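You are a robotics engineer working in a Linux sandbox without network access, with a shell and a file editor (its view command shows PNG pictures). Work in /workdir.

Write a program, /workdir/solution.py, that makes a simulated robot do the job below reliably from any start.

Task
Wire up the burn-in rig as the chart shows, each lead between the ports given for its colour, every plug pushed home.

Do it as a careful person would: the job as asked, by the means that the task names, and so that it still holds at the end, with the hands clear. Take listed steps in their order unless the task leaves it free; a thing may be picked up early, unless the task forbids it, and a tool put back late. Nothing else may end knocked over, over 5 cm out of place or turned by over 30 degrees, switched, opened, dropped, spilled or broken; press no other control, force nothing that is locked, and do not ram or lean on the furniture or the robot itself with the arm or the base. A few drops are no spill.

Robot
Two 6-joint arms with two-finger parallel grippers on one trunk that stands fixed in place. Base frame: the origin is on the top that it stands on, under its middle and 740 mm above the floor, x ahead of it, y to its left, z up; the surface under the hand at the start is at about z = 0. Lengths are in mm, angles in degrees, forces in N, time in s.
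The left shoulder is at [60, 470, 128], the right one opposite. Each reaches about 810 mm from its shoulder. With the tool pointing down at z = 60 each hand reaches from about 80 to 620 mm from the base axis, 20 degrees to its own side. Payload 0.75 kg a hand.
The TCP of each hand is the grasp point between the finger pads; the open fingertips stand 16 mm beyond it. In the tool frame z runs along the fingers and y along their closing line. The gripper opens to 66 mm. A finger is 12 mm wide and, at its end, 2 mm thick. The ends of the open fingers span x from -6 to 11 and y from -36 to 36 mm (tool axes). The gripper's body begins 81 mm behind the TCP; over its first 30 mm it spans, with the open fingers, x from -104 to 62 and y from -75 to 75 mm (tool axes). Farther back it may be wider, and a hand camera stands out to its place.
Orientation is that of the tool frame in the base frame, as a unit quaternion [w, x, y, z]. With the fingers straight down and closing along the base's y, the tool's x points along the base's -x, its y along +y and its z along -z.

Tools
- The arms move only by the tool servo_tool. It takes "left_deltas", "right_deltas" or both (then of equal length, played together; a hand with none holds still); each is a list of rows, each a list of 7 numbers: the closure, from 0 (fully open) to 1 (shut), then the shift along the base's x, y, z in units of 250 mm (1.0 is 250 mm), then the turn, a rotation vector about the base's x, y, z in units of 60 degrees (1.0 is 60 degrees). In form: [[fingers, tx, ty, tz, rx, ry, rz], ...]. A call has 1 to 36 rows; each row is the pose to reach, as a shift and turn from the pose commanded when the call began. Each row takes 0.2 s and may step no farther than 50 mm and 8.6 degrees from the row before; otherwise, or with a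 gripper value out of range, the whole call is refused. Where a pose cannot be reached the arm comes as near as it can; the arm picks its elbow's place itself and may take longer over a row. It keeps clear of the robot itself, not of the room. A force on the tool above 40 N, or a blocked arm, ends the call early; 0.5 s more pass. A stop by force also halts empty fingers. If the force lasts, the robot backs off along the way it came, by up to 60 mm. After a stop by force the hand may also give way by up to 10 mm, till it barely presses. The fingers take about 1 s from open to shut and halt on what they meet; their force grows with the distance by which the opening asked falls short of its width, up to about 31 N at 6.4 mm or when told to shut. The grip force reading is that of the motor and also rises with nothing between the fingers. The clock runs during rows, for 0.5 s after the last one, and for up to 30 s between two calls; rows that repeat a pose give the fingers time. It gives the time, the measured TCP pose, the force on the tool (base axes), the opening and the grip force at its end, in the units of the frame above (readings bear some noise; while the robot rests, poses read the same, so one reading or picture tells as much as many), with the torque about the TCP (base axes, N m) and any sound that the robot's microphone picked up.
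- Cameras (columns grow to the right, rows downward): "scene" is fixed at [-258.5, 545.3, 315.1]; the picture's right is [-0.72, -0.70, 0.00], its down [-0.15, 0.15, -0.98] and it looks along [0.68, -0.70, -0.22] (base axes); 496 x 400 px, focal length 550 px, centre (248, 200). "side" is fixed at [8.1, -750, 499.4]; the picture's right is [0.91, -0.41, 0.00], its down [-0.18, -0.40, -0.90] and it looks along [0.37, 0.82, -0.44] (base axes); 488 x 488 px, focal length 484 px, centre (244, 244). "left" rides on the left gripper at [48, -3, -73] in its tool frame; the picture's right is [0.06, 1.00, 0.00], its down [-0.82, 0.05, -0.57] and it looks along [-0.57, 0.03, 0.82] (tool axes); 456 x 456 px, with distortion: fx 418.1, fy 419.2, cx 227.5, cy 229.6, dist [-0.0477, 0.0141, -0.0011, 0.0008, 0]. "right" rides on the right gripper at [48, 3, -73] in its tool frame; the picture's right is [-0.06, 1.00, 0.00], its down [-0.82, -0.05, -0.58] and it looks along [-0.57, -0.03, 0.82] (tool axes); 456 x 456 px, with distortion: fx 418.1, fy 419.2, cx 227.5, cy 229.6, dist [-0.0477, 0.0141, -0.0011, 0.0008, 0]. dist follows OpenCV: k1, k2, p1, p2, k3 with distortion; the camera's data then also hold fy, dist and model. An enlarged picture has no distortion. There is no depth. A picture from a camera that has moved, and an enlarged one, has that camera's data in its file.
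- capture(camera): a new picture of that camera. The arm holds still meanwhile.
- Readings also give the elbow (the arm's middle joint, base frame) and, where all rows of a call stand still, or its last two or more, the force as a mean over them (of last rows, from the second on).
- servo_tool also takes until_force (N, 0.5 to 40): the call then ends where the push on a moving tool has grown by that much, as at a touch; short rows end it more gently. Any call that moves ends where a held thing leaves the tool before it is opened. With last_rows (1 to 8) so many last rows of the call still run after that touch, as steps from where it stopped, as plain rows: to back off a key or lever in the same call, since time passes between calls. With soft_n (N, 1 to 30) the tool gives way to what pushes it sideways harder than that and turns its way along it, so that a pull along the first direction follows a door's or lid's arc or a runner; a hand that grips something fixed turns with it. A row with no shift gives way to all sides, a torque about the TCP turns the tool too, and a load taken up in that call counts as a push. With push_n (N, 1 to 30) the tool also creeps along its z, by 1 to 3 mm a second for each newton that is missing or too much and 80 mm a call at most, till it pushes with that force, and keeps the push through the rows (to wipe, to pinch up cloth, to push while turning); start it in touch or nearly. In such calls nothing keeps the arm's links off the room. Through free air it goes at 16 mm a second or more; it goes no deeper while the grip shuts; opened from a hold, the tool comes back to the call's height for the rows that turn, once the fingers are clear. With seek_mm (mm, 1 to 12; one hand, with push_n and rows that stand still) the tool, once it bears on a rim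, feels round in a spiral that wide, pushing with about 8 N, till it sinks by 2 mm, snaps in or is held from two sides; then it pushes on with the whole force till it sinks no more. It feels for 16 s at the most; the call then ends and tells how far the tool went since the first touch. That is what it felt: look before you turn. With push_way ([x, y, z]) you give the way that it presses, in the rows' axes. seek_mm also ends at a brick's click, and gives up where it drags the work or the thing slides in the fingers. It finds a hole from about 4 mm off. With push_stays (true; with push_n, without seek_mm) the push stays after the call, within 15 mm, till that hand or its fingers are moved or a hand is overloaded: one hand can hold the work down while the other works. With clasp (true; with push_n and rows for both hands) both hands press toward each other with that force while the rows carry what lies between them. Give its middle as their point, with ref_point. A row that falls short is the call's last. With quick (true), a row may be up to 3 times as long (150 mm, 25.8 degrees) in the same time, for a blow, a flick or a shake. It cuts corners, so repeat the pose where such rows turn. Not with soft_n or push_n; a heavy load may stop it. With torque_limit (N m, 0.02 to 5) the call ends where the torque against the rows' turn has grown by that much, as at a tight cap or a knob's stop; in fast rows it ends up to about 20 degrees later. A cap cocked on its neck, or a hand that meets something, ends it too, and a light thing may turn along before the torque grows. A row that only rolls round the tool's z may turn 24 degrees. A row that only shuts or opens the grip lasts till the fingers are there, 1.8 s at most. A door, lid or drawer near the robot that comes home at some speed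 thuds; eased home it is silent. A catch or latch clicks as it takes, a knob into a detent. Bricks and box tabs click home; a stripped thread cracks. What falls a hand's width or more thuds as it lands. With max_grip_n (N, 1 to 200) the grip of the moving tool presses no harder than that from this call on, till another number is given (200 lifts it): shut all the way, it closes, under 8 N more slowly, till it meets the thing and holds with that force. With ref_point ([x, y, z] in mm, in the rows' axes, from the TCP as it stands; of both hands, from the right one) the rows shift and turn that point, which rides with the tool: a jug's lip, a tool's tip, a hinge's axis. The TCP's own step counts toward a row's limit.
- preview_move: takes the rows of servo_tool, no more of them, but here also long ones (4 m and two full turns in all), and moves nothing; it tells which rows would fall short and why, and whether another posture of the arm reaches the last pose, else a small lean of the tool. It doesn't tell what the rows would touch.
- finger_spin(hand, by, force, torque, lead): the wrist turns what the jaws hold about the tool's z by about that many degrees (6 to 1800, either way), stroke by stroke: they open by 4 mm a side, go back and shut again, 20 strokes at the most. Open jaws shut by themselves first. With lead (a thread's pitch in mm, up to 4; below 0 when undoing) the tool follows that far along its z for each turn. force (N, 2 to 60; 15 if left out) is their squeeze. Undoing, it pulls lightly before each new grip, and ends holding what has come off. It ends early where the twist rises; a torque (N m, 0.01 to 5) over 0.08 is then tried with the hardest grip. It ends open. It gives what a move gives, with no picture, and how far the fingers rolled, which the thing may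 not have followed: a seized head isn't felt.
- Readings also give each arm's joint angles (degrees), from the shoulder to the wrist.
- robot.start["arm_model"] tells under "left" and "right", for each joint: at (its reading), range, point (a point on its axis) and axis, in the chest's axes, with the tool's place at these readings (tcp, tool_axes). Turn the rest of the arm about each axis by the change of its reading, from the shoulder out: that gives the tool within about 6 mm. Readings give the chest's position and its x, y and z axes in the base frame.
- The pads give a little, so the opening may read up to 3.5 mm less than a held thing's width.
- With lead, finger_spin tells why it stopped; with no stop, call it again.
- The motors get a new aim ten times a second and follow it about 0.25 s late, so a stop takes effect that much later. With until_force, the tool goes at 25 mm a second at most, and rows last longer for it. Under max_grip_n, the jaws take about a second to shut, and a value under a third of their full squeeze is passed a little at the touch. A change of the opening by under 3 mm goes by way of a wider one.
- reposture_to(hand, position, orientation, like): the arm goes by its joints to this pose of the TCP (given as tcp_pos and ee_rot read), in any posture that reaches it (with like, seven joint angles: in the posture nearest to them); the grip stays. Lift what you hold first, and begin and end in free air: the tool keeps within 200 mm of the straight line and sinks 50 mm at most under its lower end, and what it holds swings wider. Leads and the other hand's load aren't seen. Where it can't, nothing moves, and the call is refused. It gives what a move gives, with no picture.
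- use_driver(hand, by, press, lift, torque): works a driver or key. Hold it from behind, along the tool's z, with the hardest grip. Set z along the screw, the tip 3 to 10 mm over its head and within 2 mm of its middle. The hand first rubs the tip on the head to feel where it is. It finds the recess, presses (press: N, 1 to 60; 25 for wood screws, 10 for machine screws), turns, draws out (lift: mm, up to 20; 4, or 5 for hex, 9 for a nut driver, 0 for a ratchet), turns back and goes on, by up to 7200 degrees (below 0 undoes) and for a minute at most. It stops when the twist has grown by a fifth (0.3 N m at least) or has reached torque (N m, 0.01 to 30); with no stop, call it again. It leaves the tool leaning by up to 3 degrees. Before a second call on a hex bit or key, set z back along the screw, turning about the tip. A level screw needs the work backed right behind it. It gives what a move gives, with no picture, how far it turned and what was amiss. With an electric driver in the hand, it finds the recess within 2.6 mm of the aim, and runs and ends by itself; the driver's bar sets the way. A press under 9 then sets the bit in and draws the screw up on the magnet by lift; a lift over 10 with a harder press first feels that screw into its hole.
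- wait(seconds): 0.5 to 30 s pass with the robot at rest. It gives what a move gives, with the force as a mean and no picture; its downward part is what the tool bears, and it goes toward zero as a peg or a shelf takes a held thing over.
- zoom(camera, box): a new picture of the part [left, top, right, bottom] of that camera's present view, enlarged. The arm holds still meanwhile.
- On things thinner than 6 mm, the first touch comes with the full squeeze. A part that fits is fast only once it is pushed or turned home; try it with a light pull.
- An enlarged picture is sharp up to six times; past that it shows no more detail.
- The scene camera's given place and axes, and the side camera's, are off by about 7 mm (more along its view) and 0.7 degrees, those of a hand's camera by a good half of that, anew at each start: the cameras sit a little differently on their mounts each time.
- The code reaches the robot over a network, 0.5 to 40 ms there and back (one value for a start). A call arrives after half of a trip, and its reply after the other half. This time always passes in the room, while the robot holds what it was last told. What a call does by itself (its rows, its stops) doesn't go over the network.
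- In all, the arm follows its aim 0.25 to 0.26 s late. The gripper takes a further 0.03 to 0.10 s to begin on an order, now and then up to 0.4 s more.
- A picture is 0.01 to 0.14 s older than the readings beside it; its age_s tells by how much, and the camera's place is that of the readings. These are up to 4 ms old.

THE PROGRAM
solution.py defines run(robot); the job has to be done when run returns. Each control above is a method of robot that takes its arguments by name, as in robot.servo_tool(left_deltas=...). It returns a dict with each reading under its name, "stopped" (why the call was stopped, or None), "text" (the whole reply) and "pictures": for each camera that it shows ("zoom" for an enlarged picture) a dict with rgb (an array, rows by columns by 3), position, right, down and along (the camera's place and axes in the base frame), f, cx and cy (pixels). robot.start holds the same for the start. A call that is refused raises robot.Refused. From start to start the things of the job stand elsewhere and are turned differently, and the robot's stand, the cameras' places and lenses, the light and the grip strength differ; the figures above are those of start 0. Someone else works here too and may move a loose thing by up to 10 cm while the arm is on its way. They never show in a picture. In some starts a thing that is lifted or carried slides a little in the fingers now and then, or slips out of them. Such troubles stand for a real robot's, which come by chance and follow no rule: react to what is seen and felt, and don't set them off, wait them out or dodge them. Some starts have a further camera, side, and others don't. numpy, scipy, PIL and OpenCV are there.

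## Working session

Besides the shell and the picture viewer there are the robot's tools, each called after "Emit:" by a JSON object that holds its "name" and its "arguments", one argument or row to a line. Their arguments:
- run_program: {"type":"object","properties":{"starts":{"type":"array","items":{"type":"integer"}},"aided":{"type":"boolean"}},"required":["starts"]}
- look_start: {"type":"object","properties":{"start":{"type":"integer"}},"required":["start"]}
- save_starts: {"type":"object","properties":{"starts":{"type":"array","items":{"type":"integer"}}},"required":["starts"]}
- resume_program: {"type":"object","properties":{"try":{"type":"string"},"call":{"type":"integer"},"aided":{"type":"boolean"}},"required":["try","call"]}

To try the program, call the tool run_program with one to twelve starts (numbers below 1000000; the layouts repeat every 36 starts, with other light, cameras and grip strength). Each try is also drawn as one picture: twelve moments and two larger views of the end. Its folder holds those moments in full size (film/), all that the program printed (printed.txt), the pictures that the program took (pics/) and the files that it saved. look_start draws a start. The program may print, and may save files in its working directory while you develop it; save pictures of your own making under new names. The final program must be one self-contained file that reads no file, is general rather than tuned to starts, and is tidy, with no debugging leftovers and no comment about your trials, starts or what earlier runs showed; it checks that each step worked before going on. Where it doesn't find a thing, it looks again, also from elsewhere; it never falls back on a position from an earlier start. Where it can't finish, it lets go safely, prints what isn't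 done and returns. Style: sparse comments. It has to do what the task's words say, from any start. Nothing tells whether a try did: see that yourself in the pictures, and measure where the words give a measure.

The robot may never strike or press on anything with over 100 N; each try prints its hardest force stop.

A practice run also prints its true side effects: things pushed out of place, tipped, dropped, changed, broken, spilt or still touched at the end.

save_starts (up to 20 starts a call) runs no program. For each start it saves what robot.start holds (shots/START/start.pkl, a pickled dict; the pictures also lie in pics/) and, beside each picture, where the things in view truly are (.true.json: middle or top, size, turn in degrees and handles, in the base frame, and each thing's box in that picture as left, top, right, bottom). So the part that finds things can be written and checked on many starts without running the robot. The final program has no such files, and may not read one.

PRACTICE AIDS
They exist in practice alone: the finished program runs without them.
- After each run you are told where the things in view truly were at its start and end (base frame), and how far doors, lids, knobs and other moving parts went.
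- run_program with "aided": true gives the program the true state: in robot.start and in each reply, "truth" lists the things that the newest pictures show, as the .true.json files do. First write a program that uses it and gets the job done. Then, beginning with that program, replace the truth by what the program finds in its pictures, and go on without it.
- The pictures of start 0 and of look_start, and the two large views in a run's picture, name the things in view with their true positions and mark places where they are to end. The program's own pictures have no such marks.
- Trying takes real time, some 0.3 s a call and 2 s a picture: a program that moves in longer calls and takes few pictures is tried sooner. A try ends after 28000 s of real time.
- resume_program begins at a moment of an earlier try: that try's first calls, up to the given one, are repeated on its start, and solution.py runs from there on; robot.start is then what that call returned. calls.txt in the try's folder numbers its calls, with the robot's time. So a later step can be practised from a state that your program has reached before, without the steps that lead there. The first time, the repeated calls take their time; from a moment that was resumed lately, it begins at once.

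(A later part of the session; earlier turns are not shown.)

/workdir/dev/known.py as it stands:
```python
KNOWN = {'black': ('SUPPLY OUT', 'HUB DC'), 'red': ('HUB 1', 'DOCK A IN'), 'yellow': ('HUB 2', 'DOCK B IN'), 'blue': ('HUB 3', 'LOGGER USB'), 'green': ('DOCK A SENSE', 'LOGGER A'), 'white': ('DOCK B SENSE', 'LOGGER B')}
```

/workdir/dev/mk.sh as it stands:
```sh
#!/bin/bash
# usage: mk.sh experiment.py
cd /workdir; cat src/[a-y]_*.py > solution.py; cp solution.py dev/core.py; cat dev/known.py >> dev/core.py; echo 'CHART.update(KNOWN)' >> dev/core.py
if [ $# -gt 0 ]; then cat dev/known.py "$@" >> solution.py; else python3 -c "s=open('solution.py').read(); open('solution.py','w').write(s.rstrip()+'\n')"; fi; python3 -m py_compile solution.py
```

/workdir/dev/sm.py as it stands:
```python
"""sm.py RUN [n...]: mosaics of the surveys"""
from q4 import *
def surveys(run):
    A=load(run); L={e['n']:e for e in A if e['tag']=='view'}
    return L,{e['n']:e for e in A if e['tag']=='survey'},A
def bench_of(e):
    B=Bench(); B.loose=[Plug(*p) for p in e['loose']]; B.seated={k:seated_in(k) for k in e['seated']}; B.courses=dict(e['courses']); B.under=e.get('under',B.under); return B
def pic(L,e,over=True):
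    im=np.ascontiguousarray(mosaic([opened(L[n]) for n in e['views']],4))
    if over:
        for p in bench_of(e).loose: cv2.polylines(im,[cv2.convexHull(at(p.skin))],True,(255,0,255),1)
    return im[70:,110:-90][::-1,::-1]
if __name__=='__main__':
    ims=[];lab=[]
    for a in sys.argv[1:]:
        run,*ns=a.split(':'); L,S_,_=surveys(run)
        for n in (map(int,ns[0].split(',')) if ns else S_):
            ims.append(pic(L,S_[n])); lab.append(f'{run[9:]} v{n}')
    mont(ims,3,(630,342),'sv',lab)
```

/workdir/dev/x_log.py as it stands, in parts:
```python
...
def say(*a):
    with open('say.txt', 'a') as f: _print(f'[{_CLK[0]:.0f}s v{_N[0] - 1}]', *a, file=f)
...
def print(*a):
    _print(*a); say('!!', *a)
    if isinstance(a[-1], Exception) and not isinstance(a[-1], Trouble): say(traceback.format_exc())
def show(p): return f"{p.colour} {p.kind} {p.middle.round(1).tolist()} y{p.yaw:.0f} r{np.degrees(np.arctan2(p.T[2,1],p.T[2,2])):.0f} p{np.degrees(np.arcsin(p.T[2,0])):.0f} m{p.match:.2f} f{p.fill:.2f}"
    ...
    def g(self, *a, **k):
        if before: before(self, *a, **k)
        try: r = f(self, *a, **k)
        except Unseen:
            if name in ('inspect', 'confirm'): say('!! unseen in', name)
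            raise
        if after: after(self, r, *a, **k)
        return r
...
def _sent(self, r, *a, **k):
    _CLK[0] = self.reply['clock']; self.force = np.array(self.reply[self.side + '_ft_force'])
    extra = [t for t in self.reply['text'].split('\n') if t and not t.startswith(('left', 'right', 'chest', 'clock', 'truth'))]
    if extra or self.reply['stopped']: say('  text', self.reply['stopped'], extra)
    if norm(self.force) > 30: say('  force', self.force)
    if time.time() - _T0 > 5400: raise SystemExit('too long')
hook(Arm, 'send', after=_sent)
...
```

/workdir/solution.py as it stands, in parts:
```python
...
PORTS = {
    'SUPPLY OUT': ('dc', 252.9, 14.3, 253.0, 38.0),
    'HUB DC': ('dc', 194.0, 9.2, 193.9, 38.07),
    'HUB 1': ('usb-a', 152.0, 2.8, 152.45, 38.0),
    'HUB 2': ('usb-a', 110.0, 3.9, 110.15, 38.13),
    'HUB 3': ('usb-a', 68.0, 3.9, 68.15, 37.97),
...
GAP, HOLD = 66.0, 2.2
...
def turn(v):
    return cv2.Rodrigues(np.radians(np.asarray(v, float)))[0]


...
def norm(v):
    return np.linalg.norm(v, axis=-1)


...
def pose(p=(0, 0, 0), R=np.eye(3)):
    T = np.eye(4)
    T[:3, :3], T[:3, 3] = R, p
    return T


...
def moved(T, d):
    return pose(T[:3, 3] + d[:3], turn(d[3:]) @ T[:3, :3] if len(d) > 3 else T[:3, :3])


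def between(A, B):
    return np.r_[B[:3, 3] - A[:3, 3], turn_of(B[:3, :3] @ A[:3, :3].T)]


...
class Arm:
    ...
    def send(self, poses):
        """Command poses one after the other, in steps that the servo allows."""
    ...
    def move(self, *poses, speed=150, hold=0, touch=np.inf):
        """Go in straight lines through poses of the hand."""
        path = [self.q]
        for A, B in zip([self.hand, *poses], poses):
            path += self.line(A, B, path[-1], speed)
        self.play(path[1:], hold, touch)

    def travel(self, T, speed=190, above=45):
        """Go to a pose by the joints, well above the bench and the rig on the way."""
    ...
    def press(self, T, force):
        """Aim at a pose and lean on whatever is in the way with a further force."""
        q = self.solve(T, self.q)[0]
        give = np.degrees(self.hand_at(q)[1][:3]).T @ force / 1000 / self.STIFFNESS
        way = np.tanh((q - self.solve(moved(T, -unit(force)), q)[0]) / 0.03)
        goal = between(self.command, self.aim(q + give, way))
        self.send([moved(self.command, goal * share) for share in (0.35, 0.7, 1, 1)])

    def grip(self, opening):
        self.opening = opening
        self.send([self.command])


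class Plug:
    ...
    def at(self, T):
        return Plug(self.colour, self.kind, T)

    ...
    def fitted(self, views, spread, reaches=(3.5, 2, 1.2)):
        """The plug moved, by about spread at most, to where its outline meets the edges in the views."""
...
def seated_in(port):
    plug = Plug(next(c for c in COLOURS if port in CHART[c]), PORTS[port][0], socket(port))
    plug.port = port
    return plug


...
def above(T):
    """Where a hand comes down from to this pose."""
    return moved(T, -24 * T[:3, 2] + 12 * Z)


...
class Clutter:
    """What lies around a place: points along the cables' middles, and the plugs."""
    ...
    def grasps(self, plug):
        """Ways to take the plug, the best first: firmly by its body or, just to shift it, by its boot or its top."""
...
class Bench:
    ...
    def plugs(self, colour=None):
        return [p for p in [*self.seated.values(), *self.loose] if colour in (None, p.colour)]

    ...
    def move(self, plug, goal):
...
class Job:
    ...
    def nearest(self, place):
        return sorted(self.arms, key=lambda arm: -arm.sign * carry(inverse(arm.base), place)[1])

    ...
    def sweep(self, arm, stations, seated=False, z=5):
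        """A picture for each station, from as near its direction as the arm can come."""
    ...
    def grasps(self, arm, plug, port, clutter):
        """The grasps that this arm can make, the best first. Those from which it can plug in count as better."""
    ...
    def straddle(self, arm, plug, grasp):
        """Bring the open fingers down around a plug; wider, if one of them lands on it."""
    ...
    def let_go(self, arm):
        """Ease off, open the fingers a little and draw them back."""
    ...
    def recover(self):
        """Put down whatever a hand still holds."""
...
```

```bash
cd /workdir; sed -n 468,790p solution.py
```

```text
class Arm:
    """One arm: its kinematics, its calibration against the rig, and moves that allow for joint friction."""

    JOINTS = [0, 1, 3, 4, 5, 6]
    # spread of the unknowns: base pose, camera mount, joint zeros, joint gains
    SPREAD = np.r_[300, 300, 6, 0.5, 0.5, 15, 3, 3, 3, 0.4, 0.4, 0.4, 1, 0.7, 0.7, 2, 2, 2, [0.005] * 6]
    # why the arm trails its command: offset of the commanded pose, joint friction, sag, and a rest that drifts
    LAG = np.r_[[0] * 6, 0.17, 0.97, 0.46, 0.19, 0.24, 0.26, 0.28, 0.13, 0.3, [0] * 6]
    LAG_SPREAD = np.r_[2, 2, 3, 1.2, 1, 0.3, 0.04, 0.15, 0.08, 0.05, 0.06, 0.05, 0.05, 0.05, 0.3, [0.05] * 6]
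    STIFFNESS = np.array([1.7, 4.5, 4.5, 2, 3, 2])

    def __init__(self, robot, side):
        self.robot, self.side, self.sign = robot, side, 1 if side == 'left' else -1
        start = robot.start
        model = start['arm_model'][side]
        chest = pose(start['chest position'], np.array(start['chest axes']).T)
        self.home = np.array(model['at'])[self.JOINTS]
        self.limits = np.array(model['range'])[self.JOINTS]
        self.points = carry(chest, model['point'])[self.JOINTS]
        axes = np.array(model['axis'])[self.JOINTS] @ chest[:3, :3].T
        self.axes = axes / norm(axes)[:, None]
        self.tool = pose(carry(chest, model['tcp']),
                         Rotation.from_matrix(chest[:3, :3] @ np.array(model['tool_axes']).T).as_matrix())
        self.opening, self.heard = GAP, set()
        self.read(start)
        self.command = moved(self.reported, 8 * Z)
        self.lag, self.lag_spread = self.LAG.copy(), np.diag(self.LAG_SPREAD ** 2)
        self.mount = inverse(self.reported) @ View(start['pictures'][side]).reported
        self.camera_in_hand = self.mount
        self.fixes, self.x = [], np.zeros(len(self.SPREAD))

    def chain(self, q):
        """The TCP's pose in the base frame and its Jacobian."""
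        T, axes, points = np.eye(4), [], []
        for axis, point, angle in zip(self.axes, self.points, q - self.home):
            axes.append(T[:3, :3] @ axis)
            points.append(carry(T, point))
            R = turn(axis * angle)
            T = T @ pose(point - R @ point, R)
        T = T @ self.tool
        return T, np.r_[np.radians(np.cross(axes, T[:3, 3] - points)).T, np.transpose(axes)]

    def camera(self, q):
        """The camera's calibrated pose, with its Jacobians for the joints and for the calibration."""
        x, q0 = self.x, q - self.home
        T, J = self.chain(q + x[12:18] + x[18:] * q0)
        B = turn(x[3:6])
        T = pose(x[:3], B) @ T
        C = T @ moved(self.mount, x[6:12])
        spin = B @ J[3:]
        J = np.r_[B @ J[:3] + np.radians(np.cross(spin.T, C[:3, 3] - T[:3, 3])).T, spin]
        base = np.eye(6)
        base[:3, 3:] = np.radians(np.cross(np.eye(3), C[:3, 3] - x[:3])).T
        return C, J, np.c_[base, np.kron(np.eye(2), T[:3, :3]), J, J * q0]

    def hand_at(self, q):
        C, J, _ = self.camera(q)
        H = C @ inverse(self.camera_in_hand)
        return H, np.r_[J[:3] + np.radians(np.cross(J[3:].T, H[:3, 3] - C[:3, 3])).T, J[3:]]

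    @property
    def base(self):
        return pose(self.x[:3], turn(self.x[3:6]))

    @property
    def hand(self):
        return self.hand_at(self.q)[0]

    def solve(self, T, q, model=None):
        """Joint angles near q for a pose, and what is left of the distance."""
        q, weight = np.array(q, float), np.array([1, 1, 1, 4, 4, 4.0])
        for _ in range(30):
            now, J = (model or self.hand_at)(q)
            miss, J = between(now, T) * weight, J * weight[:, None]
            if norm(miss) < 0.005:
                break
            step = np.linalg.solve(J.T @ J + 1e-3 * np.eye(6), J.T @ miss)
            q += step * min(1, 20 / abs(step).max())
        return q, norm(miss)

    def posture(self, T, elbow=36):
        """Joint angles for a pose, or None if it is not comfortably within reach."""
        wrist = carry(inverse(self.base) @ T @ inverse(self.tool), self.points[4])
        if norm(wrist - self.points[1]) > 615 or norm(wrist[:2]) < 115 or carry(inverse(self.base), T[:3, 3])[0] < 120:
            return None
        facing = np.degrees(np.arctan2(-T[0, 1], T[1, 1]))
        q, miss = self.solve(T, [50, 15, 95, 0, 70, 50 + self.sign * facing])
        q[5] = wrap(q[5])
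        inside = (q > self.limits[:, 0] + 5).all() and (q < self.limits[:, 1] - 5).all()
        return q if miss < 0.1 and inside and elbow < q[2] < 150 and q[4] > 15 and abs(q[3]) < 100 else None

    def reaches(self, *poses):
        return all(self.posture(T) is not None for T in poses)

    def read(self, reply):
        self.reply = reply
        w, *v = reply[self.side + '_ee_rot']
        self.reported = pose(reply[self.side + '_tcp_pos'], Rotation.from_quat([*v, w]).as_matrix())
        self.q = self.solve(self.reported, np.array(reply[self.side + '_joint angles'])[self.JOINTS], self.chain)[0]
        self.gap, self.force = reply[self.side + '_finger_gap'], np.array(reply[self.side + '_ft_force'])
        self.listen(reply)

    def listen(self, reply):
        """A plug snaps as it goes home and pops as it comes out."""
        for line in reply.get('text', '').splitlines():
            self.heard |= {sound for sound in ('snap', 'pop') if line.startswith('heard') and sound in line}
        return reply

    def calibrate(self, view, information):
        spread = np.linalg.inv(information) + np.diag([0.2, 0.2, 0.2, 0.05, 0.05, 0.05]) ** 2
        if not self.fixes:
            base = view.T @ inverse(view.reported)
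            self.x[:6] = between(np.eye(4), base)
        self.fixes.append((view.q, view.T, np.linalg.cholesky(np.linalg.inv(spread)).T))
        for _ in range(4 if len(self.fixes) < 6 else 1):
            H, g = np.diag(self.SPREAD ** -2), -self.x / self.SPREAD ** 2
            for q, T, W in self.fixes[-80:]:
                C, _, G = self.camera(q)
                A, r = W @ G, W @ between(C, T)
                weight = 1 / (1 + r @ r / 60) if len(self.fixes) > 8 else 1
                H, g = H + weight * A.T @ A, g + weight * A.T @ r
            self.x = self.x + np.linalg.solve(H, g)

    def view(self, picture):
        view = View(picture)
        view.q = self.solve(view.reported @ inverse(self.mount), self.q, self.chain)[0]
        view.T = self.camera(view.q)[0]
        view.hand = view.T @ inverse(self.camera_in_hand)
        view.hide_fingers(self.gap)
        return view

    def look(self, picture=None):
        """A picture from the hand's camera, which also refines the calibration where it shows the rig."""
        view = self.view(picture or self.listen(self.robot.capture(camera=self.side))['pictures'][self.side])
        if self.fixes:
            view.marks, information = locate(view, (30, 5, 3) if len(self.fixes) < 5 else (6, 3))
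        else:
            view.marks, information = search_rig(view)
        if len(view.marks) >= 5:
            self.calibrate(view, information)
        view.T = self.camera(view.q)[0]
        view.hand = view.T @ inverse(self.camera_in_hand)
        return view

    def vantage(self, place, distance, lean, yaw):
        """The pose of the hand whose camera sees a place from this direction, or None if it cannot go there."""
        R = attitude(lean - 27, yaw)
        T = pose(place - distance * attitude(lean, yaw)[:, 2] - R @ self.camera_in_hand[:3, 3], R)
        return T if headroom(T, GAP) > 30 and self.reaches(T) else None

    def find_fingers(self, views):
        """Place the camera on the hand by the open fingertips in its pictures."""
        pixels = finger_corners(views)
        tips = np.array([[x, y, TIP_Z] for y in (-GAP / 2, GAP / 2) for x in (TIP_FRONT, TIP_BACK)])
        guess = moved(self.mount, np.r_[0, 0, 0, self.x[9:12]])
        fit = least_squares(lambda d: np.r_[(views[0].px(tips, moved(guess, d)) - pixels).ravel() / 0.5,
                                            d / [6, 6, 6, 0.3, 0.3, 0.3]], np.zeros(6))
        if abs(fit.fun).max() > 4:
            return False
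        self.camera_in_hand = moved(guess, fit.x)
        return True

    def send(self, poses):
        """Command poses one after the other, in steps that the servo allows."""
        rows = []
        for A, B in zip([self.command, *poses], poses):
            d = between(A, B)
            n = 1 + int(max(norm(d[:3]) / 49, norm(d[3:]) / 8.2))
            rows += [between(self.command, moved(A, d * k / n)) for k in range(1, n + 1)]
        rows = np.array(rows[:36])
        deltas = np.insert(rows / [250, 250, 250, 60, 60, 60], 0, max(1 - self.opening / GAP, 0), axis=1)
        self.read(self.robot.servo_tool(**{self.side + '_deltas': deltas.tolist()}))
        self.command = moved(self.command, rows[-1])
        if self.reply['stopped']:
            self.command = self.aim(self.q, np.zeros(6))
            self.lag_spread[:6, :6] += np.diag([10, 10, 10, 2, 2, 2]) ** 2

    def lag_terms(self, q, way):
        T, J = self.chain(q)
        lever = np.degrees(J[2] - 100 * np.radians(np.cross(J[3:].T, T[:3, 2])[:, 2])) / 100
        return np.c_[-np.linalg.pinv(J) @ block_diag(np.eye(3), T[:3, :3]), np.diag(way),
                     np.diag(lever)[:, [1, 2, 4]], np.eye(6)]

    def aim(self, q, way):
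        """The pose to command for the joints to come to rest at q, sliding in the given ways."""
        return self.chain(q + self.lag_terms(q, way) @ self.lag)[0]

    def short_of(self, q):
        return norm((self.hand_at(q)[0] - self.hand)[:3, 3])

    def follow(self, path, hold, touch):
        """Run through joint angles, and learn from where the arm ends up unless a miss of touch mm means contact."""
        steps = np.diff([self.q, *path], axis=0)
        ways = np.tanh(steps / 0.03)
        aims = [self.aim(q, way) for q, way in zip(path, ways)]
        self.send(aims + aims[-1:] * hold)
        if self.reply['stopped'] or self.short_of(path[-1]) >= touch:
            return
        P, H, miss = self.lag_spread, self.lag_terms(path[-1], ways[-1]), path[-1] - self.q
        kept = np.r_[[1] * 15, [np.exp(-0.05 - abs(steps.sum(0)).max() / 20)] * 6]
        P = P * np.outer(kept, kept) + np.diag((1 - kept ** 2) * 0.12 ** 2)
        miss, self.lag = miss + H @ (self.lag * (1 - kept)), self.lag * kept
        noise = 0.1 + min(0.15, 0.05 * abs(steps[-1]).max()) + self.LAG[6:12] * np.exp(-abs(steps[-2:].sum(0)) / 0.08)
        S = H @ P @ H.T + np.diag(noise ** 2)
        if miss @ np.linalg.solve(S, miss) > 60:
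            P[:6, :6] += np.diag([10, 10, 10, 2, 2, 2]) ** 2
            S = H @ P @ H.T + np.diag(noise ** 2)
        gain = np.linalg.solve(S, H @ P).T
        self.lag, self.lag_spread = self.lag + gain @ miss, P - gain @ H @ P
        self.command = pose(self.command[:3, 3] + self.lag[:3], self.command[:3, :3] @ turn(self.lag[3:6]))
        self.lag[:6] = 0

    def line(self, A, B, q, speed):
        d = between(A, B)
        n = int(np.ceil(max(norm(d[:3]) / (0.2 * speed), norm(d[3:]) / 6, 0.5)))
        path = []
        for k in range(1, n + 1):
            q, miss = self.solve(moved(A, d * k / n), q)
            if miss > 0.5:
                raise Trouble('out of reach')
            path.append(q)
        return path

    def play(self, path, hold=0, touch=np.inf):
        for k in range(0, len(path), 30):
            self.follow(np.array(path[k:k + 30]), hold if k + 30 >= len(path) else 0, touch)
            if self.reply['stopped']:
                raise Trouble(f'the {self.side} arm was stopped: {self.reply["stopped"]}')
        if self.short_of(path[-1]) > 30:
            raise Trouble(f'the {self.side} arm fell short')

    def move(self, *poses, speed=150, hold=0, touch=np.inf):
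        """Go in straight lines through poses of the hand."""
        path = [self.q]
        for A, B in zip([self.hand, *poses], poses):
            path += self.line(A, B, path[-1], speed)
        self.play(path[1:], hold, touch)

    def travel(self, T, speed=190, above=45):
        """Go to a pose by the joints, well above the bench and the rig on the way."""
        goal = self.posture(T, elbow=25)
        if goal is None:
            raise Trouble('out of reach')
        shares = np.linspace(0, 1, 25)
        path = self.q + (goal - self.q) * shares[:, None]
        poses = [self.hand_at(q)[0] for q in path]
        room = np.array([headroom(P, max(self.gap, self.opening), -20) for P in poses])
        wanted = np.minimum(above, np.minimum(room[0] + 150 * shares, room[-1] + 150 * (1 - shares)))
        lifts = (np.maximum(wanted - room, 0)[:, None] - 200 * abs(shares - shares[:, None])).max(0)
        path = [self.q, *(self.solve(moved(P, Z * up), q)[0] for P, q, up in zip(poses, path, lifts)), goal]
        poses = [self.hand_at(q)[0] for q in path]
        steps = np.array([between(A, B) for A, B in zip(poses, poses[1:])])
        times = np.r_[0, np.cumsum(np.max([norm(steps[:, :3]) / (0.2 * speed), norm(steps[:, 3:]) / 6,
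                                           abs(np.diff(path, axis=0)).max(1) / 12], 0) + 1e-6)]
        ticks = np.cumsum([0.5, *[1] * int(times[-1]), 0.5, 0.2])
        ticks *= times[-1] / ticks[-1]
        self.play(np.transpose([np.interp(ticks, times, q) for q in np.transpose(path)]), hold=1)

    def arrive(self, T, way, run=4.0):
        """Come to a pose with a short run-up along way, so that every joint slides in from a known side."""
        q = self.solve(T, self.q)[0]
        d = q - self.solve(moved(T, -run * way), q)[0]
        d = np.sign(d) * np.maximum(abs(d), [0.2, 0.35, 0.35, 0.4, 0.4, 0.4])
        lead_in = self.line(self.hand, self.hand_at(q - 1.15 * d)[0], self.q, 50)
        self.play([*lead_in, *(q - d * np.array([1.15, 0.55, 0.2, 0])[:, None])])
        return between(self.hand, T)

    def press(self, T, force):
        """Aim at a pose and lean on whatever is in the way with a further force."""
        q = self.solve(T, self.q)[0]
        give = np.degrees(self.hand_at(q)[1][:3]).T @ force / 1000 / self.STIFFNESS
        way = np.tanh((q - self.solve(moved(T, -unit(force)), q)[0]) / 0.03)
        goal = between(self.command, self.aim(q + give, way))
        self.send([moved(self.command, goal * share) for share in (0.35, 0.7, 1, 1)])

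    def grip(self, opening):
        self.opening = opening
        self.send([self.command])


class Plug:
    """A plug at pose T: origin where the metal tip leaves the body, x along the tip, y across the wide side."""

    def __init__(self, colour, kind, T):
        self.colour, self.kind, self.T = colour, kind, T
        self.length, self.width, self.height, self.radius, self.tip = PLUGS[kind]
        self.core = np.array([self.length, self.width, self.height]) / 2 - self.radius
        self.centre = -X * self.length / 2
        self.middle, self.tail = carry(T, [self.centre, -X * (self.length + BOOT)])
        self.spine = carry(T, np.linspace(0, -self.length, 4)[:, None] * X)[:, :2]
        self.yaw = np.degrees(np.arctan2(T[1, 0], T[0, 0]))
        self.on_edge = 'usb' in kind and abs(T[2, 1]) > 0.7
        self.breadth = self.height if self.on_edge else self.width
        self.match, self.fill, self.port = 0.0, 0.0, None

    def at(self, T):
        return Plug(self.colour, self.kind, T)

    def lying(self, tail, heading):
        R = turn(Z * np.degrees(np.arctan2(heading[1], heading[0])))
        return self.at(pose([*tail, self.height / 2] + R[:, 0] * (self.length + BOOT), R))

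    def shifted(self, d):
        """Its pose after a small move about its middle, in its own axes."""
        R = turn(d[3:])
        return self.T @ pose(d[:3] + self.centre - R @ self.centre, R)

    @cached_property
    def skin(self):
        """Points all over its body and boot."""
        P = lattice(np.linspace(-1, 1, 13), *[np.linspace(-1, 1, 5)] * 2).reshape(-1, 3)
        P = P[abs(P).max(1) == 1] * (self.core + self.radius)
        inner = P.clip(-self.core, self.core)
        boot = lattice(-self.length - np.arange(2, BOOT + 1, 2), (-2, 2), (-2, 2)).reshape(-1, 3)
        return carry(self.T, np.vstack([self.centre + inner + self.radius * unit(P - inner), boot]))

    def boot_radius(self, x):
        return np.interp(x + self.length, [-BOOT, 0], [2.2, 3.2])

    def clearance(self, P):
        """Distance of points in its own frame from its body and boot."""
```

```bash
cd /workdir; ls; ls -d */031* 2>/dev/null | head -20; D=$(ls -d */031_start459782); ls $D; sed -n 680,800p $D/calls.txt | cut -c1-220
```

```text
__pycache__
dev
old
pics
runs
shots
solution.py
src
start0
v
runs/031_start15809
runs/031_start188633
runs/031_start215156
runs/031_start256007
runs/031_start294482
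runs/031_start330065
runs/031_start459782
runs/031_start481838
runs/031_start862892
runs/031_start899168
runs/031_start903659
runs/031_start940715
calls.txt
film
film.png
pics
printed.txt
solution.py
680 1111.5 s servo_tool
681 1111.5 s capture
682 1114.6 s servo_tool
683 1114.6 s capture
684 1117.7 s servo_tool
685 1117.7 s capture
686 1120.8 s servo_tool
687 1120.8 s capture
688 1123.8 s servo_tool
689 1124.9 s servo_tool
690 1126.3 s servo_tool
691 1127.2 s servo_tool
692 1128.5 s servo_tool
693 1129.8 s servo_tool
694 1131.2 s servo_tool
695 1132.1 s servo_tool
696 1133.4 s servo_tool
697 1134.9 s servo_tool
698 1137.9 s servo_tool
699 1137.9 s capture
700 1141.0 s servo_tool
701 1141.0 s capture
702 1144.2 s servo_tool
703 1145.3 s servo_tool
704 1146.8 s servo_tool
705 1148.4 s servo_tool
706 1149.3 s servo_tool
707 1150.6 s servo_tool
708 1152.0 s servo_tool
709 1153.3 s servo_tool
710 1154.2 s servo_tool
711 1155.1 s servo_tool
712 1156.5 s servo_tool
713 1160.1 s servo_tool
714 1163.5 s servo_tool
715 1163.5 s capture
716 1166.5 s servo_tool
717 1166.5 s capture
718 1169.6 s servo_tool
719 1169.6 s capture
720 1172.4 s servo_tool
721 1172.4 s capture
722 1175.7 s servo_tool
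723 1175.7 s capture
724 1178.7 s servo_tool
725 1178.8 s capture
726 1181.9 s servo_tool
727 1181.9 s capture
728 1185.0 s servo_tool
729 1185.0 s capture
730 1188.1 s servo_tool
731 1188.1 s capture
732 1191.2 s servo_tool
733 1191.2 s capture
734 1194.3 s servo_tool
735 1194.3 s capture
736 1197.2 s servo_tool
737 1197.2 s capture
738 1201.5 s servo_tool
739 1204.9 s servo_tool
740 1205.0 s capture
741 1208.1 s servo_tool
742 1208.1 s capture
743 1211.4 s servo_tool
744 1211.4 s capture
745 1214.5 s servo_tool
746 1214.5 s capture
747 1218.0 s servo_tool
748 1218.0 s capture
749 1221.1 s servo_tool
750 1221.1 s capture
751 1224.6 s servo_tool
752 1224.6 s capture
753 1227.7 s servo_tool
754 1227.7 s capture
755 1230.1 s servo_tool
```

```bash
cd /workdir; cat dev/u3.py; cat dev/u4.py; ls -d */02[89]*; for d in */02[89]*; do echo $d; find $d -name say.txt | head -1 | xargs -I{} cut -c1-200 {}; done
```

```text
from sm import *
import glob
ims=[];lab=[]
for d in sorted(glob.glob(f'/workdir/runs/{sys.argv[1]}_*')):
    F=sorted(glob.glob(d+'/pics/*.png'),key=lambda f:int(f.split('/')[-1].split('_')[0]))[-14:]
    for k in ((8,12) if 'left' in F[0] else (4,2)):
        ims.append((cv2.imread(F[k])[110:350,108:348,::-1]*1.25).clip(0,255).astype(np.uint8)); lab.append(d.split('start')[-1])
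mont(ims,6,290,'sv',lab)
from sm import *
import glob
ims=[];lab=[]
for run,ks in (('031_start459782',(4,5,22,23,6,7,20,21)),('031_start862892',(0,1,24,25))):
    F=sorted(glob.glob(f'/workdir/runs/{run}/pics/*.png'),key=lambda f:int(f.split('/')[-1].split('_')[0]))[-28:]
    for k in ks:
        ims.append((cv2.imread(F[k])[110:350,108:348,::-1]*1.25).clip(0,255).astype(np.uint8)); lab.append(run[9:]+(' before' if k<14 else ' after'))
mont(ims,4,440,'sv',lab)
runs/028_start875382
runs/029_start301683
runs/028_start875382
[1116s v13] begin [-466.1   84.5   -2.3]
[1119s v14] chart whi:DOCK B SENSE:1.26/0.16 gre:DOCK A SENSE:1.13/0.13 blu:LOGGER USB:1.59/1.42 yel:DOCK B IN:1.26/0.17 red:DOCK A IN:1.17/0.15 bla:HUB DC:1.70/1.53
[1122s v15] chart whi:DOCK B SENSE:1.24/0.16 gre:DOCK A SENSE:1.21/0.14
[1128s v16] chart whi:LOGGER B:1.50/0.81 gre:LOGGER A:1.60/1.30 blu:HUB 3:1.60/0.25 yel:HUB 2:1.68/0.49 red:HUB 1:1.60/0.44 bla:SUPPLY OUT:1.41/1.40
[1128s v16] CHART ok
[1128s v16] check 12
[1173s v28]   PRESS LOGGER USB -1.4 blue usb-c [-13.9, -167.3, 24.2] y-15 r-0 p3 m0.94 f1.00
[1177s v28]   pick tilt 25 yaw -15 low 20.0 gap 25.0 run 0 back 23.5 cost 0.3 harm 0.0
[1180s v28]   down [ -17.4 -166.3   38.1] [-0.3 -0.5 -0.4 -0.2 -0.2  0.2] [-2.7 -2.   0.1]
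[1181s v28]   grip 2.2 11.8 30.2 low 19.4
[1182s v28]   press 5.0 None [-15.5  -1.5  11.8]
[1183s v28]   press 9.0 None [-18.4   0.5  10.3]
[1185s v28]   press 12.0 None [-19.8  -1.3   8.7]
[1188s v28]   !! port LOGGER USB kept
[1194s v30] checked False
[1194s v30] check 12
[1244s v44] checked True
[1247s v44] END real 1791
runs/029_start301683
[1590s v13] begin [-474.4   33.1   -1.5]
[1593s v14] chart whi:DOCK B SENSE:1.36/0.16 gre:DOCK A SENSE:1.19/0.15
[1595s v15] chart whi:DOCK B SENSE:1.27/0.16 gre:DOCK A SENSE:1.18/0.13 blu:LOGGER USB:1.65/1.53 yel:DOCK B IN:1.27/0.15 red:DOCK A IN:1.21/0.14 bla:HUB DC:1.72/1.57
[1602s v16] chart whi:LOGGER B:1.59/0.95 gre:LOGGER A:1.69/1.32 blu:HUB 3:1.53/0.34 red:HUB 1:1.44/0.50 bla:SUPPLY OUT:1.44/1.40
[1605s v17] chart whi:LOGGER B:1.62/1.02 gre:LOGGER A:1.64/1.35 blu:HUB 3:1.51/0.23 yel:HUB 2:1.75/0.59 red:HUB 1:1.48/0.39 bla:SUPPLY OUT:1.43/1.39
[1605s v17] CHART ok
[1605s v17] check 12
[1634s v25]   PRESS DOCK A IN -0.4 red usb-c [-13.3, 18.6, 24.0] y-9 r1 p-0 m0.99 f1.00
[1639s v25]   pick tilt 25 yaw -9 low 19.8 gap 21.5 run 0 back 23.5 cost 0.8 harm 0.0
[1643s v25]   down [-16.6  20.9  38. ] [-0.3  0.3 -0.2  0.   0.1 -0. ] [-3.8 -5.2  0.6]
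[1644s v25]   grip 2.2 12.1 20.5 low 19.9
[1645s v25]   press 5.0 None [-5.9  2.7  8.9]
[1647s v25]   press 9.0 None [-12.1   0.1   2.4]
[1648s v25]   press 12.0 None [-12.7   4.2   5.3]
[1652s v25]   !! port DOCK A IN kept
[1658s v27]   PRESS DOCK B IN -0.6 yellow usb-c [-13.4, -73.0, 23.9] y-11 r1 p2 m0.98 f1.00
[1662s v27]   pick tilt 25 yaw -11 low 19.7 gap 25.0 run 0 back 23.5 cost 0.3 harm 0.0
[1666s v27]   down [-16.9 -72.3  37.9] [ 0.5  0.5 -0.9 -0.   0.   0.1] [-0.8 -1.   1.1]
[1667s v27]   grip 2.2 12.1 20.4 low 18.6
[1668s v27]   press 5.0 None [-6.5  0.5  8.9]
[1670s v27]   press 9.0 None [-12.3   2.3   3.6]
[1671s v27]   press 12.0 None [-15.1   3.4   4.2]
[1674s v27]   !! port DOCK B IN kept
[1687s v31] checked False
[1687s v31] check 12
[1736s v45] checked True
[1739s v45] END real 2099
```

```bash
cd /workdir; sed -i 's/_T0 > 5400/_T0 > 9000/' dev/x_log.py
cat > dev/x_tw.py <<'EOF'

def _see(s, port):
    y = PORTS[port][1]; arm = s.nearest([0, y, 0])[0]
    views = s.sweep(arm, [(-25, y, 190, 15, -30 * arm.sign), (-15, y, 190, 42, 10 * arm.sign)], seated=True)
    home = seated_in(port)
    guesses = (home.at(home.T @ pose(x * X, turn(Z * yaw))) for x in (0, -6) for yaw in (0, -12, 12, -22, 22))
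    plug = max((g.fitted(views, [2, 0.5, 0.2, 3, 4, 5]) for g in guesses), key=lambda p: p.score)
    return arm, plug, views
def _take(s, arm, port, plug, views):
    others = [p for p in s.bench.plugs() if norm(p.middle - plug.middle) > 15]
    clutter = Clutter(views, plug.middle, [plug, *others])
    grasp = min(s.grasps(arm, plug, port, clutter), key=lambda g: g.cost + 50 * (not g.firm))
    arm.opening = grasp.gap
    arm.travel(above(grasp.T)); s.straddle(arm, plug, grasp); H = arm.hand; arm.grip(HOLD)
    say('   gripped', between(H, arm.hand))
def _turn(s, arm, plug, yaw, variant):
    root = plug.T[:3, 3]
    R = turn((yaw - plug.yaw) * Z)
    if variant >= 1:
        R = turn(yaw * Z) @ turn(np.degrees(np.cross(plug.T[:3, 0], X)))
    aim = goal = pose(root + max(-root[0], 0) * X, R) @ pose(-root) @ arm.hand
    if variant == 2:
        arm.move(goal, speed=8, touch=0); say('   moved', between(goal, arm.hand), arm.force)
    for force in (5, 9, 12):
        arm.press(aim, force * X); say('   off', between(goal, arm.hand))
        if variant == 1:
            aim = moved(aim, between(arm.hand, goal)[:3] * [0, 1, 1])
    arm.send([moved(arm.command, between(arm.command, arm.aim(arm.q, np.zeros(6))) * k) for k in (0.5, 1)])
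    say('   eased', between(goal, arm.hand), arm.force)
    arm.grip(arm.gap + 9)
    s.let_go(arm)
_jr = Job.run
def _jrun(s):
    done = _jr(s)
    say('JOB', done)
    rng = np.random.default_rng(int(abs(s.arms[0].x[1]) * 100))
    for port in [p for p in PORTS if PORTS[p][0] == 'usb-c'] if done else ():
        try:
            arm, plug, views = _see(s, port); say('TW start', port, plug.T[0, 3].round(1), show(plug))
            for variant in rng.permutation(3):
                _take(s, arm, port, plug, views); _turn(s, arm, plug, rng.choice([-12, 12]), 1)
                arm, plug, views = _see(s, port); say('TW twisted', port, plug.T[0, 3].round(1), show(plug))
                if plug.score < 0.5: break
                _take(s, arm, port, plug, views); _turn(s, arm, plug, 0, variant)
                arm, plug, views = _see(s, port); say('TW variant', variant, port, plug.T[0, 3].round(1), show(plug))
                if plug.score < 0.5: break
        except s.faults as t:
            say('!! tw', t); s.recover()
    return done
Job.run = _jrun
EOF
dev/mk.sh dev/x_log.py dev/x_tw.py; sed -n 27,46p solution.py; python3 -c "
import random
random.seed(5151)
print([36*random.randrange(1000,27000)+k for k in range(0,36,6)])"
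```

```text
# port: kind, y, and the width, y and z of its label
PORTS = {
    'SUPPLY OUT': ('dc', 252.9, 14.3, 253.0, 38.0),
    'HUB DC': ('dc', 194.0, 9.2, 193.9, 38.07),
    'HUB 1': ('usb-a', 152.0, 2.8, 152.45, 38.0),
    'HUB 2': ('usb-a', 110.0, 3.9, 110.15, 38.13),
    'HUB 3': ('usb-a', 68.0, 3.9, 68.15, 37.97),
    'DOCK A IN': ('usb-c', 16.0, 6.9, 15.9, 38.03),
    'DOCK A SENSE': ('jack', -26.1, 22.6, -26.3, 38.04),
    'DOCK B IN': ('usb-c', -76.2, 6.9, -76.3, 38.03),
    'DOCK B SENSE': ('jack', -118.3, 22.6, -118.5, 38.04),
    'LOGGER USB': ('usb-c', -171.4, 14.0, -171.5, 38.1),
    'LOGGER A': ('jack', -213.5, 5.0, -213.55, 37.92),
    'LOGGER B': ('jack', -255.55, 4.2, -255.6, 38.0),
}
PORT_Z, RIG_TOP, CARRY_Z = 24.0, 46.1, 65.0
HOLES = {'dc': (6.3, 6.3), 'usb-a': (13.0, 5.3), 'usb-c': (9.4, 3.7), 'jack': (4.4, 4.4)}
# plug: length, width, height and corner radius of its body, length of its metal tip
PLUGS = {'dc': (28, 12, 11, 3.8, 10), 'usb-a': (30, 17, 10, 2.1, 9), 'usb-c': (26, 13, 9, 2.25, 6.5),
         'jack': (27, 11, 10, 3.5, 14)}
[464868, 542670, 295644, 68742, 959352, 162930]
```

Emit:
{"name": "run_program", "arguments": {
  "starts": [464868,542670,295644,68742,959352,162930]
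}}

```text
start 464868: the program ran to its end; ended at 1403 s after 912 calls; force stops 0; side effects: none; picture: runs/032_start464868/film.png
truly, at the start (base frame, mm): black lead middle [270.0, 74.0, 2.0]; black plug middle [379.0, 124.0, 6.0], turned -76.0 degrees; black plug middle [390.0, 79.0, 6.0], turned -76.0 degrees; red lead middle [244.0, -205.0, 2.0]; red plug middle [340.0, -132.0, 5.0], turned -64.0 degrees; red plug middle [361.0, -172.0, 5.0], turned -64.0 degrees; yellow lead middle [280.0, 270.0, 2.0]; yellow plug middle [389.0, 222.0, 5.0], turned -125.0 degrees; yellow plug middle [363.0, 184.0, 5.0], turned -125.0 degrees; blue lead middle [238.0, -278.0, 2.0]; blue plug middle [345.0, -223.0, 5.0], turned -74.0 degrees; blue plug middle [358.0, -267.0, 5.0], turned -74.0 degrees; green lead middle [276.0, -64.0, 2.0]; green plug middle [377.0, 4.0, 5.0], turned -67.0 degrees; green plug middle [395.0, -38.0, 5.0], turned -67.0 degrees; white lead middle [311.0, -340.0, 2.0]
truly, at the end (base frame, mm): black lead middle [344.0, 144.0, 12.0]; black plug middle [461.0, 170.0, 24.0], turned -90.0 degrees; black plug middle [461.0, 111.0, 24.0], turned -90.0 degrees; red lead middle [352.0, -27.0, 10.0]; red plug middle [459.0, 69.0, 24.0], turned -90.0 degrees; red plug middle [460.0, -67.0, 24.0], turned -90.0 degrees; yellow lead middle [352.0, -68.0, 13.0]; yellow plug middle [459.0, 27.0, 24.0], turned -90.0 degrees; yellow plug middle [460.0, -159.0, 24.0], turned -90.0 degrees; blue lead middle [360.0, -139.0, 10.0]; blue plug middle [459.0, -15.0, 23.0], turned -89.0 degrees; blue plug middle [460.0, -254.0, 24.0], turned -91.0 degrees; green lead middle [355.0, -191.0, 12.0]; green plug middle [463.0, -109.0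, 24.0], turned -90.0 degrees; green plug middle [463.0, -296.0, 24.0], turned -90.0 degrees; white lead middle [345.0, -268.0, 10.0]

start 542670: the program ran to its end; ended at 1460 s after 936 calls; force stops 0; side effects: none; picture: runs/032_start542670/film.png
truly, at the start (base frame, mm): black lead middle [245.0, 66.0, 2.0]; black plug middle [369.0, 64.0, 6.0], turned -93.0 degrees; black plug middle [353.0, 24.0, 6.0], turned -102.0 degrees; red lead middle [245.0, -161.0, 3.0]; red plug middle [358.0, -117.0, 5.0], turned -79.0 degrees; red plug middle [366.0, -163.0, 5.0], turned -81.0 degrees; yellow lead middle [239.0, 129.0, 3.0]; yellow plug middle [345.0, 176.0, 5.0], turned -73.0 degrees; yellow plug middle [360.0, 133.0, 5.0], turned -79.0 degrees; blue lead middle [312.0, -205.0, 2.0]; blue plug middle [427.0, -164.0, 5.0], turned -84.0 degrees; blue plug middle [432.0, -210.0, 5.0], turned -84.0 degrees; green lead middle [304.0, -131.0, 2.0]; green plug middle [411.0, -72.0, 5.0], turned -72.0 degrees; green plug middle [425.0, -116.0, 5.0], turned -72.0 degrees; white lead middle [253.0, -270.0, 2.0]
truly, at the end (base frame, mm): black lead middle [344.0, 145.0, 11.0]; black plug middle [461.0, 170.0, 24.0], turned -90.0 degrees; black plug middle [461.0, 111.0, 24.0], turned -90.0 degrees; red lead middle [352.0, -28.0, 12.0]; red plug middle [459.0, 69.0, 24.0], turned -89.0 degrees; red plug middle [460.0, -67.0, 24.0], turned -90.0 degrees; yellow lead middle [357.0, -49.0, 14.0]; yellow plug middle [459.0, 27.0, 24.0], turned -90.0 degrees; yellow plug middle [460.0, -159.0, 24.0], turned -90.0 degrees; blue lead middle [358.0, -137.0, 11.0]; blue plug middle [459.0, -15.0, 24.0], turned -89.0 degrees; blue plug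 middle [460.0, -254.0, 24.0], turned -90.0 degrees; green lead middle [360.0, -178.0, 14.0]; green plug middle [463.0, -109.0, 24.0], turned -90.0 degrees; green plug middle [463.0, -296.0, 24.0], turned -91.0 degrees; white lead middle [345.0, -270.0, 10.0]

start 295644: the program ran to its end; ended at 1785 s after 1089 calls; force stops 0; side effects: none; picture: runs/032_start295644/film.png
truly, at the start (base frame, mm): black lead middle [301.0, 70.0, 2.0]; black plug middle [421.0, 77.0, 6.0], turned -98.0 degrees; black plug middle [415.0, 31.0, 6.0], turned -98.0 degrees; red lead middle [288.0, -140.0, 2.0]; red plug middle [408.0, -130.0, 5.0], turned -92.0 degrees; red plug middle [405.0, -176.0, 5.0], turned -97.0 degrees; yellow lead middle [315.0, 208.0, 2.0]; yellow plug middle [430.0, 178.0, 5.0], turned -116.0 degrees; yellow plug middle [410.0, 136.0, 5.0], turned -116.0 degrees; blue lead middle [212.0, -241.0, 4.0]; blue plug middle [322.0, -189.0, 5.0], turned -75.0 degrees; blue plug middle [331.0, -232.0, 5.0], turned -77.0 degrees; green lead middle [234.0, -83.0, 3.0]; green plug middle [336.0, -18.0, 5.0], turned -66.0 degrees; green plug middle [354.0, -60.0, 5.0], turned -70.0 degrees; white lead middle [225.0, -239.0, 4.0]
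truly, at the end (base frame, mm): black lead middle [344.0, 145.0, 11.0]; black plug middle [461.0, 170.0, 24.0], turned -90.0 degrees; black plug middle [461.0, 111.0, 24.0], turned -90.0 degrees; red lead middle [348.0, -18.0, 10.0]; red plug middle [459.0, 69.0, 24.0], turned -90.0 degrees; red plug middle [460.0, -67.0, 24.0], turned -90.0 degrees; yellow lead middle [352.0, -66.0, 13.0]; yellow plug middle [460.0, 27.0, 24.0], turned -90.0 degrees; yellow plug middle [460.0, -159.0, 24.0], turned -90.0 degrees; blue lead middle [342.0, -129.0, 22.0]; blue plug middle [460.0, -15.0, 24.0], turned -90.0 degrees; blue plug middle [351.0, -179.0, 13.0], turned 169.0 degrees; green lead middle [359.0, -180.0, 11.0]; green plug middle [463.0, -109.0, 24.0], turned -90.0 degrees; green plug middle [463.0, -296.0, 24.0], turned -90.0 degrees; white lead middle [367.0, -234.0, 19.0]
Trying again: the fingers closed to 8.8 mm on the blue plug
Not done: no plug in LOGGER USB

start 68742: the program ran to its end; ended at 1540 s after 969 calls; force stops 0; side effects: none; picture: runs/032_start68742/film.png
truly, at the start (base frame, mm): black lead middle [209.0, 61.0, 2.0]; black plug middle [327.0, 43.0, 6.0], turned -110.0 degrees; black plug middle [312.0, 0.0, 6.0], turned -110.0 degrees; red lead middle [187.0, -218.0, 5.0]; red plug middle [288.0, -155.0, 5.0], turned -73.0 degrees; red plug middle [308.0, -197.0, 5.0], turned -68.0 degrees; yellow lead middle [191.0, 177.0, 2.0]; yellow plug middle [307.0, 154.0, 5.0], turned -112.0 degrees; yellow plug middle [290.0, 111.0, 5.0], turned -112.0 degrees; blue lead middle [262.0, -226.0, 2.0]; blue plug middle [378.0, -261.0, 5.0], turned -118.0 degrees; blue plug middle [357.0, -302.0, 5.0], turned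 -116.0 degrees; green lead middle [237.0, -116.0, 2.0]; green plug middle [345.0, -60.0, 5.0], turned -74.0 degrees; green plug middle [358.0, -104.0, 5.0], turned -74.0 degrees; white lead middle [140.0, -266.0, 3.0]
truly, at the end (base frame, mm): black lead middle [294.0, 92.0, 12.0]; black plug middle [411.0, 120.0, 24.0], turned -90.0 degrees; black plug middle [411.0, 61.0, 24.0], turned -90.0 degrees; red lead middle [300.0, -74.0, 10.0]; red plug middle [409.0, 19.0, 24.0], turned -89.0 degrees; red plug middle [410.0, -117.0, 24.0], turned -90.0 degrees; yellow lead middle [305.0, -106.0, 13.0]; yellow plug middle [409.0, -23.0, 24.0], turned -90.0 degrees; yellow plug middle [410.0, -209.0, 24.0], turned -90.0 degrees; blue lead middle [312.0, -194.0, 13.0]; blue plug middle [409.0, -65.0, 24.0], turned -90.0 degrees; blue plug middle [410.0, -304.0, 24.0], turned -90.0 degrees; green lead middle [311.0, -227.0, 15.0]; green plug middle [413.0, -159.0, 24.0], turned -90.0 degrees; green plug middle [413.0, -346.0, 24.0], turned -90.0 degrees; white lead middle [295.0, -321.0, 11.0]

start 959352: the program ran to its end; ended at 1711 s after 1106 calls; force stops 0; side effects: none; picture: runs/032_start959352/film.png
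truly, at the start (base frame, mm): black lead middle [274.0, 124.0, 2.0]; black plug middle [395.0, 140.0, 6.0], turned -93.0 degrees; black plug middle [388.0, 95.0, 6.0], turned -97.0 degrees; red lead middle [264.0, -51.0, 2.0]; red plug middle [384.0, -55.0, 5.0], turned -103.0 degrees; red plug middle [375.0, -100.0, 5.0], turned -103.0 degrees; yellow lead middle [193.0, 102.0, 4.0]; yellow plug middle [302.0, 115.0, 5.0], turned -102.0 degrees; yellow plug middle [313.0, 58.0, 5.0], turned -110.0 degrees; blue lead middle [282.0, -212.0, 2.0]; blue plug middle [397.0, -174.0, 5.0], turned -82.0 degrees; blue plug middle [402.0, -220.0, 5.0], turned -81.0 degrees; green lead middle [297.0, 44.0, 2.0]; green plug middle [410.0, 62.0, 5.0], turned -95.0 degrees; green plug middle [422.0, 13.0, 5.0], turned -102.0 degrees; white lead middle [204.0, -278.0, 2.0]
truly, at the end (base frame, mm): black lead middle [344.0, 192.0, 12.0]; black plug middle [461.0, 220.0, 24.0], turned -90.0 degrees; black plug middle [461.0, 161.0, 24.0], turned -90.0 degrees; red lead middle [345.0, 51.0, 10.0]; red plug middle [459.0, 119.0, 24.0], turned -90.0 degrees; red plug middle [460.0, -17.0, 24.0], turned -90.0 degrees; yellow lead middle [352.0, -14.0, 11.0]; yellow plug middle [459.0, 77.0, 24.0], turned -90.0 degrees; yellow plug middle [460.0, -109.0, 24.0], turned -90.0 degrees; blue lead middle [363.0, -91.0, 13.0]; blue plug middle [459.0, 35.0, 24.0], turned -90.0 degrees; blue plug middle [460.0, -204.0, 24.0], turned -91.0 degrees; green lead middle [353.0, -146.0, 9.0]; green plug middle [463.0, -59.0, 24.0], turned -90.0 degrees; green plug middle [463.0, -246.0, 24.0], turned -91.0 degrees; white lead middle [345.0, -218.0, 11.0]

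start 162930: the program ran to its end; ended at 1638 s after 1026 calls; force stops 0; side effects: none; picture: runs/032_start162930/film.png
truly, at the start (base frame, mm): black lead middle [248.0, 103.0, 3.0]; black plug middle [366.0, 125.0, 6.0], turned -90.0 degrees; black plug middle [366.0, 76.0, 6.0], turned -91.0 degrees; red lead middle [261.0, -54.0, 2.0]; red plug middle [381.0, -45.0, 5.0], turned -97.0 degrees; red plug middle [376.0, -91.0, 5.0], turned -97.0 degrees; yellow lead middle [249.0, 155.0, 3.0]; yellow plug middle [353.0, 217.0, 5.0], turned -70.0 degrees; yellow plug middle [359.0, 183.0, 5.0], turned -59.0 degrees; blue lead middle [280.0, -143.0, 2.0]; blue plug middle [398.0, -167.0, 5.0], turned -112.0 degrees; blue plug middle [381.0, -210.0, 5.0], turned -112.0 degrees; green lead middle [308.0, 122.0, 3.0]; green plug middle [418.0, 162.0, 5.0], turned -83.0 degrees; green plug middle [434.0, 122.0, 5.0], turned -83.0 degrees; white lead middle [264.0, -212.0, 2.0]
truly, at the end (base frame, mm): black lead middle [343.0, 195.0, 12.0]; black plug middle [461.0, 220.0, 24.0], turned -90.0 degrees; black plug middle [460.0, 161.0, 25.0], turned -90.0 degrees; red lead middle [355.0, 21.0, 13.0]; red plug middle [459.0, 119.0, 24.0], turned -89.0 degrees; red plug middle [460.0, -17.0, 24.0], turned -90.0 degrees; yellow lead middle [352.0, -16.0, 11.0]; yellow plug middle [459.0, 77.0, 24.0], turned -90.0 degrees; yellow plug middle [460.0, -108.0, 24.0], turned -90.0 degrees; blue lead middle [373.0, -58.0, 11.0]; blue plug middle [459.0, 35.0, 24.0], turned -90.0 degrees; blue plug middle [460.0, -204.0, 24.0], turned -90.0 degrees; green lead middle [364.0, -123.0, 16.0]; green plug middle [463.0, -59.0, 24.0], turned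 -90.0 degrees; green plug middle [464.0, -246.0, 24.0], turned -90.0 degrees; white lead middle [345.0, -218.0, 11.0]
Trying again: the fingers closed to 4.5 mm on the black plug
```

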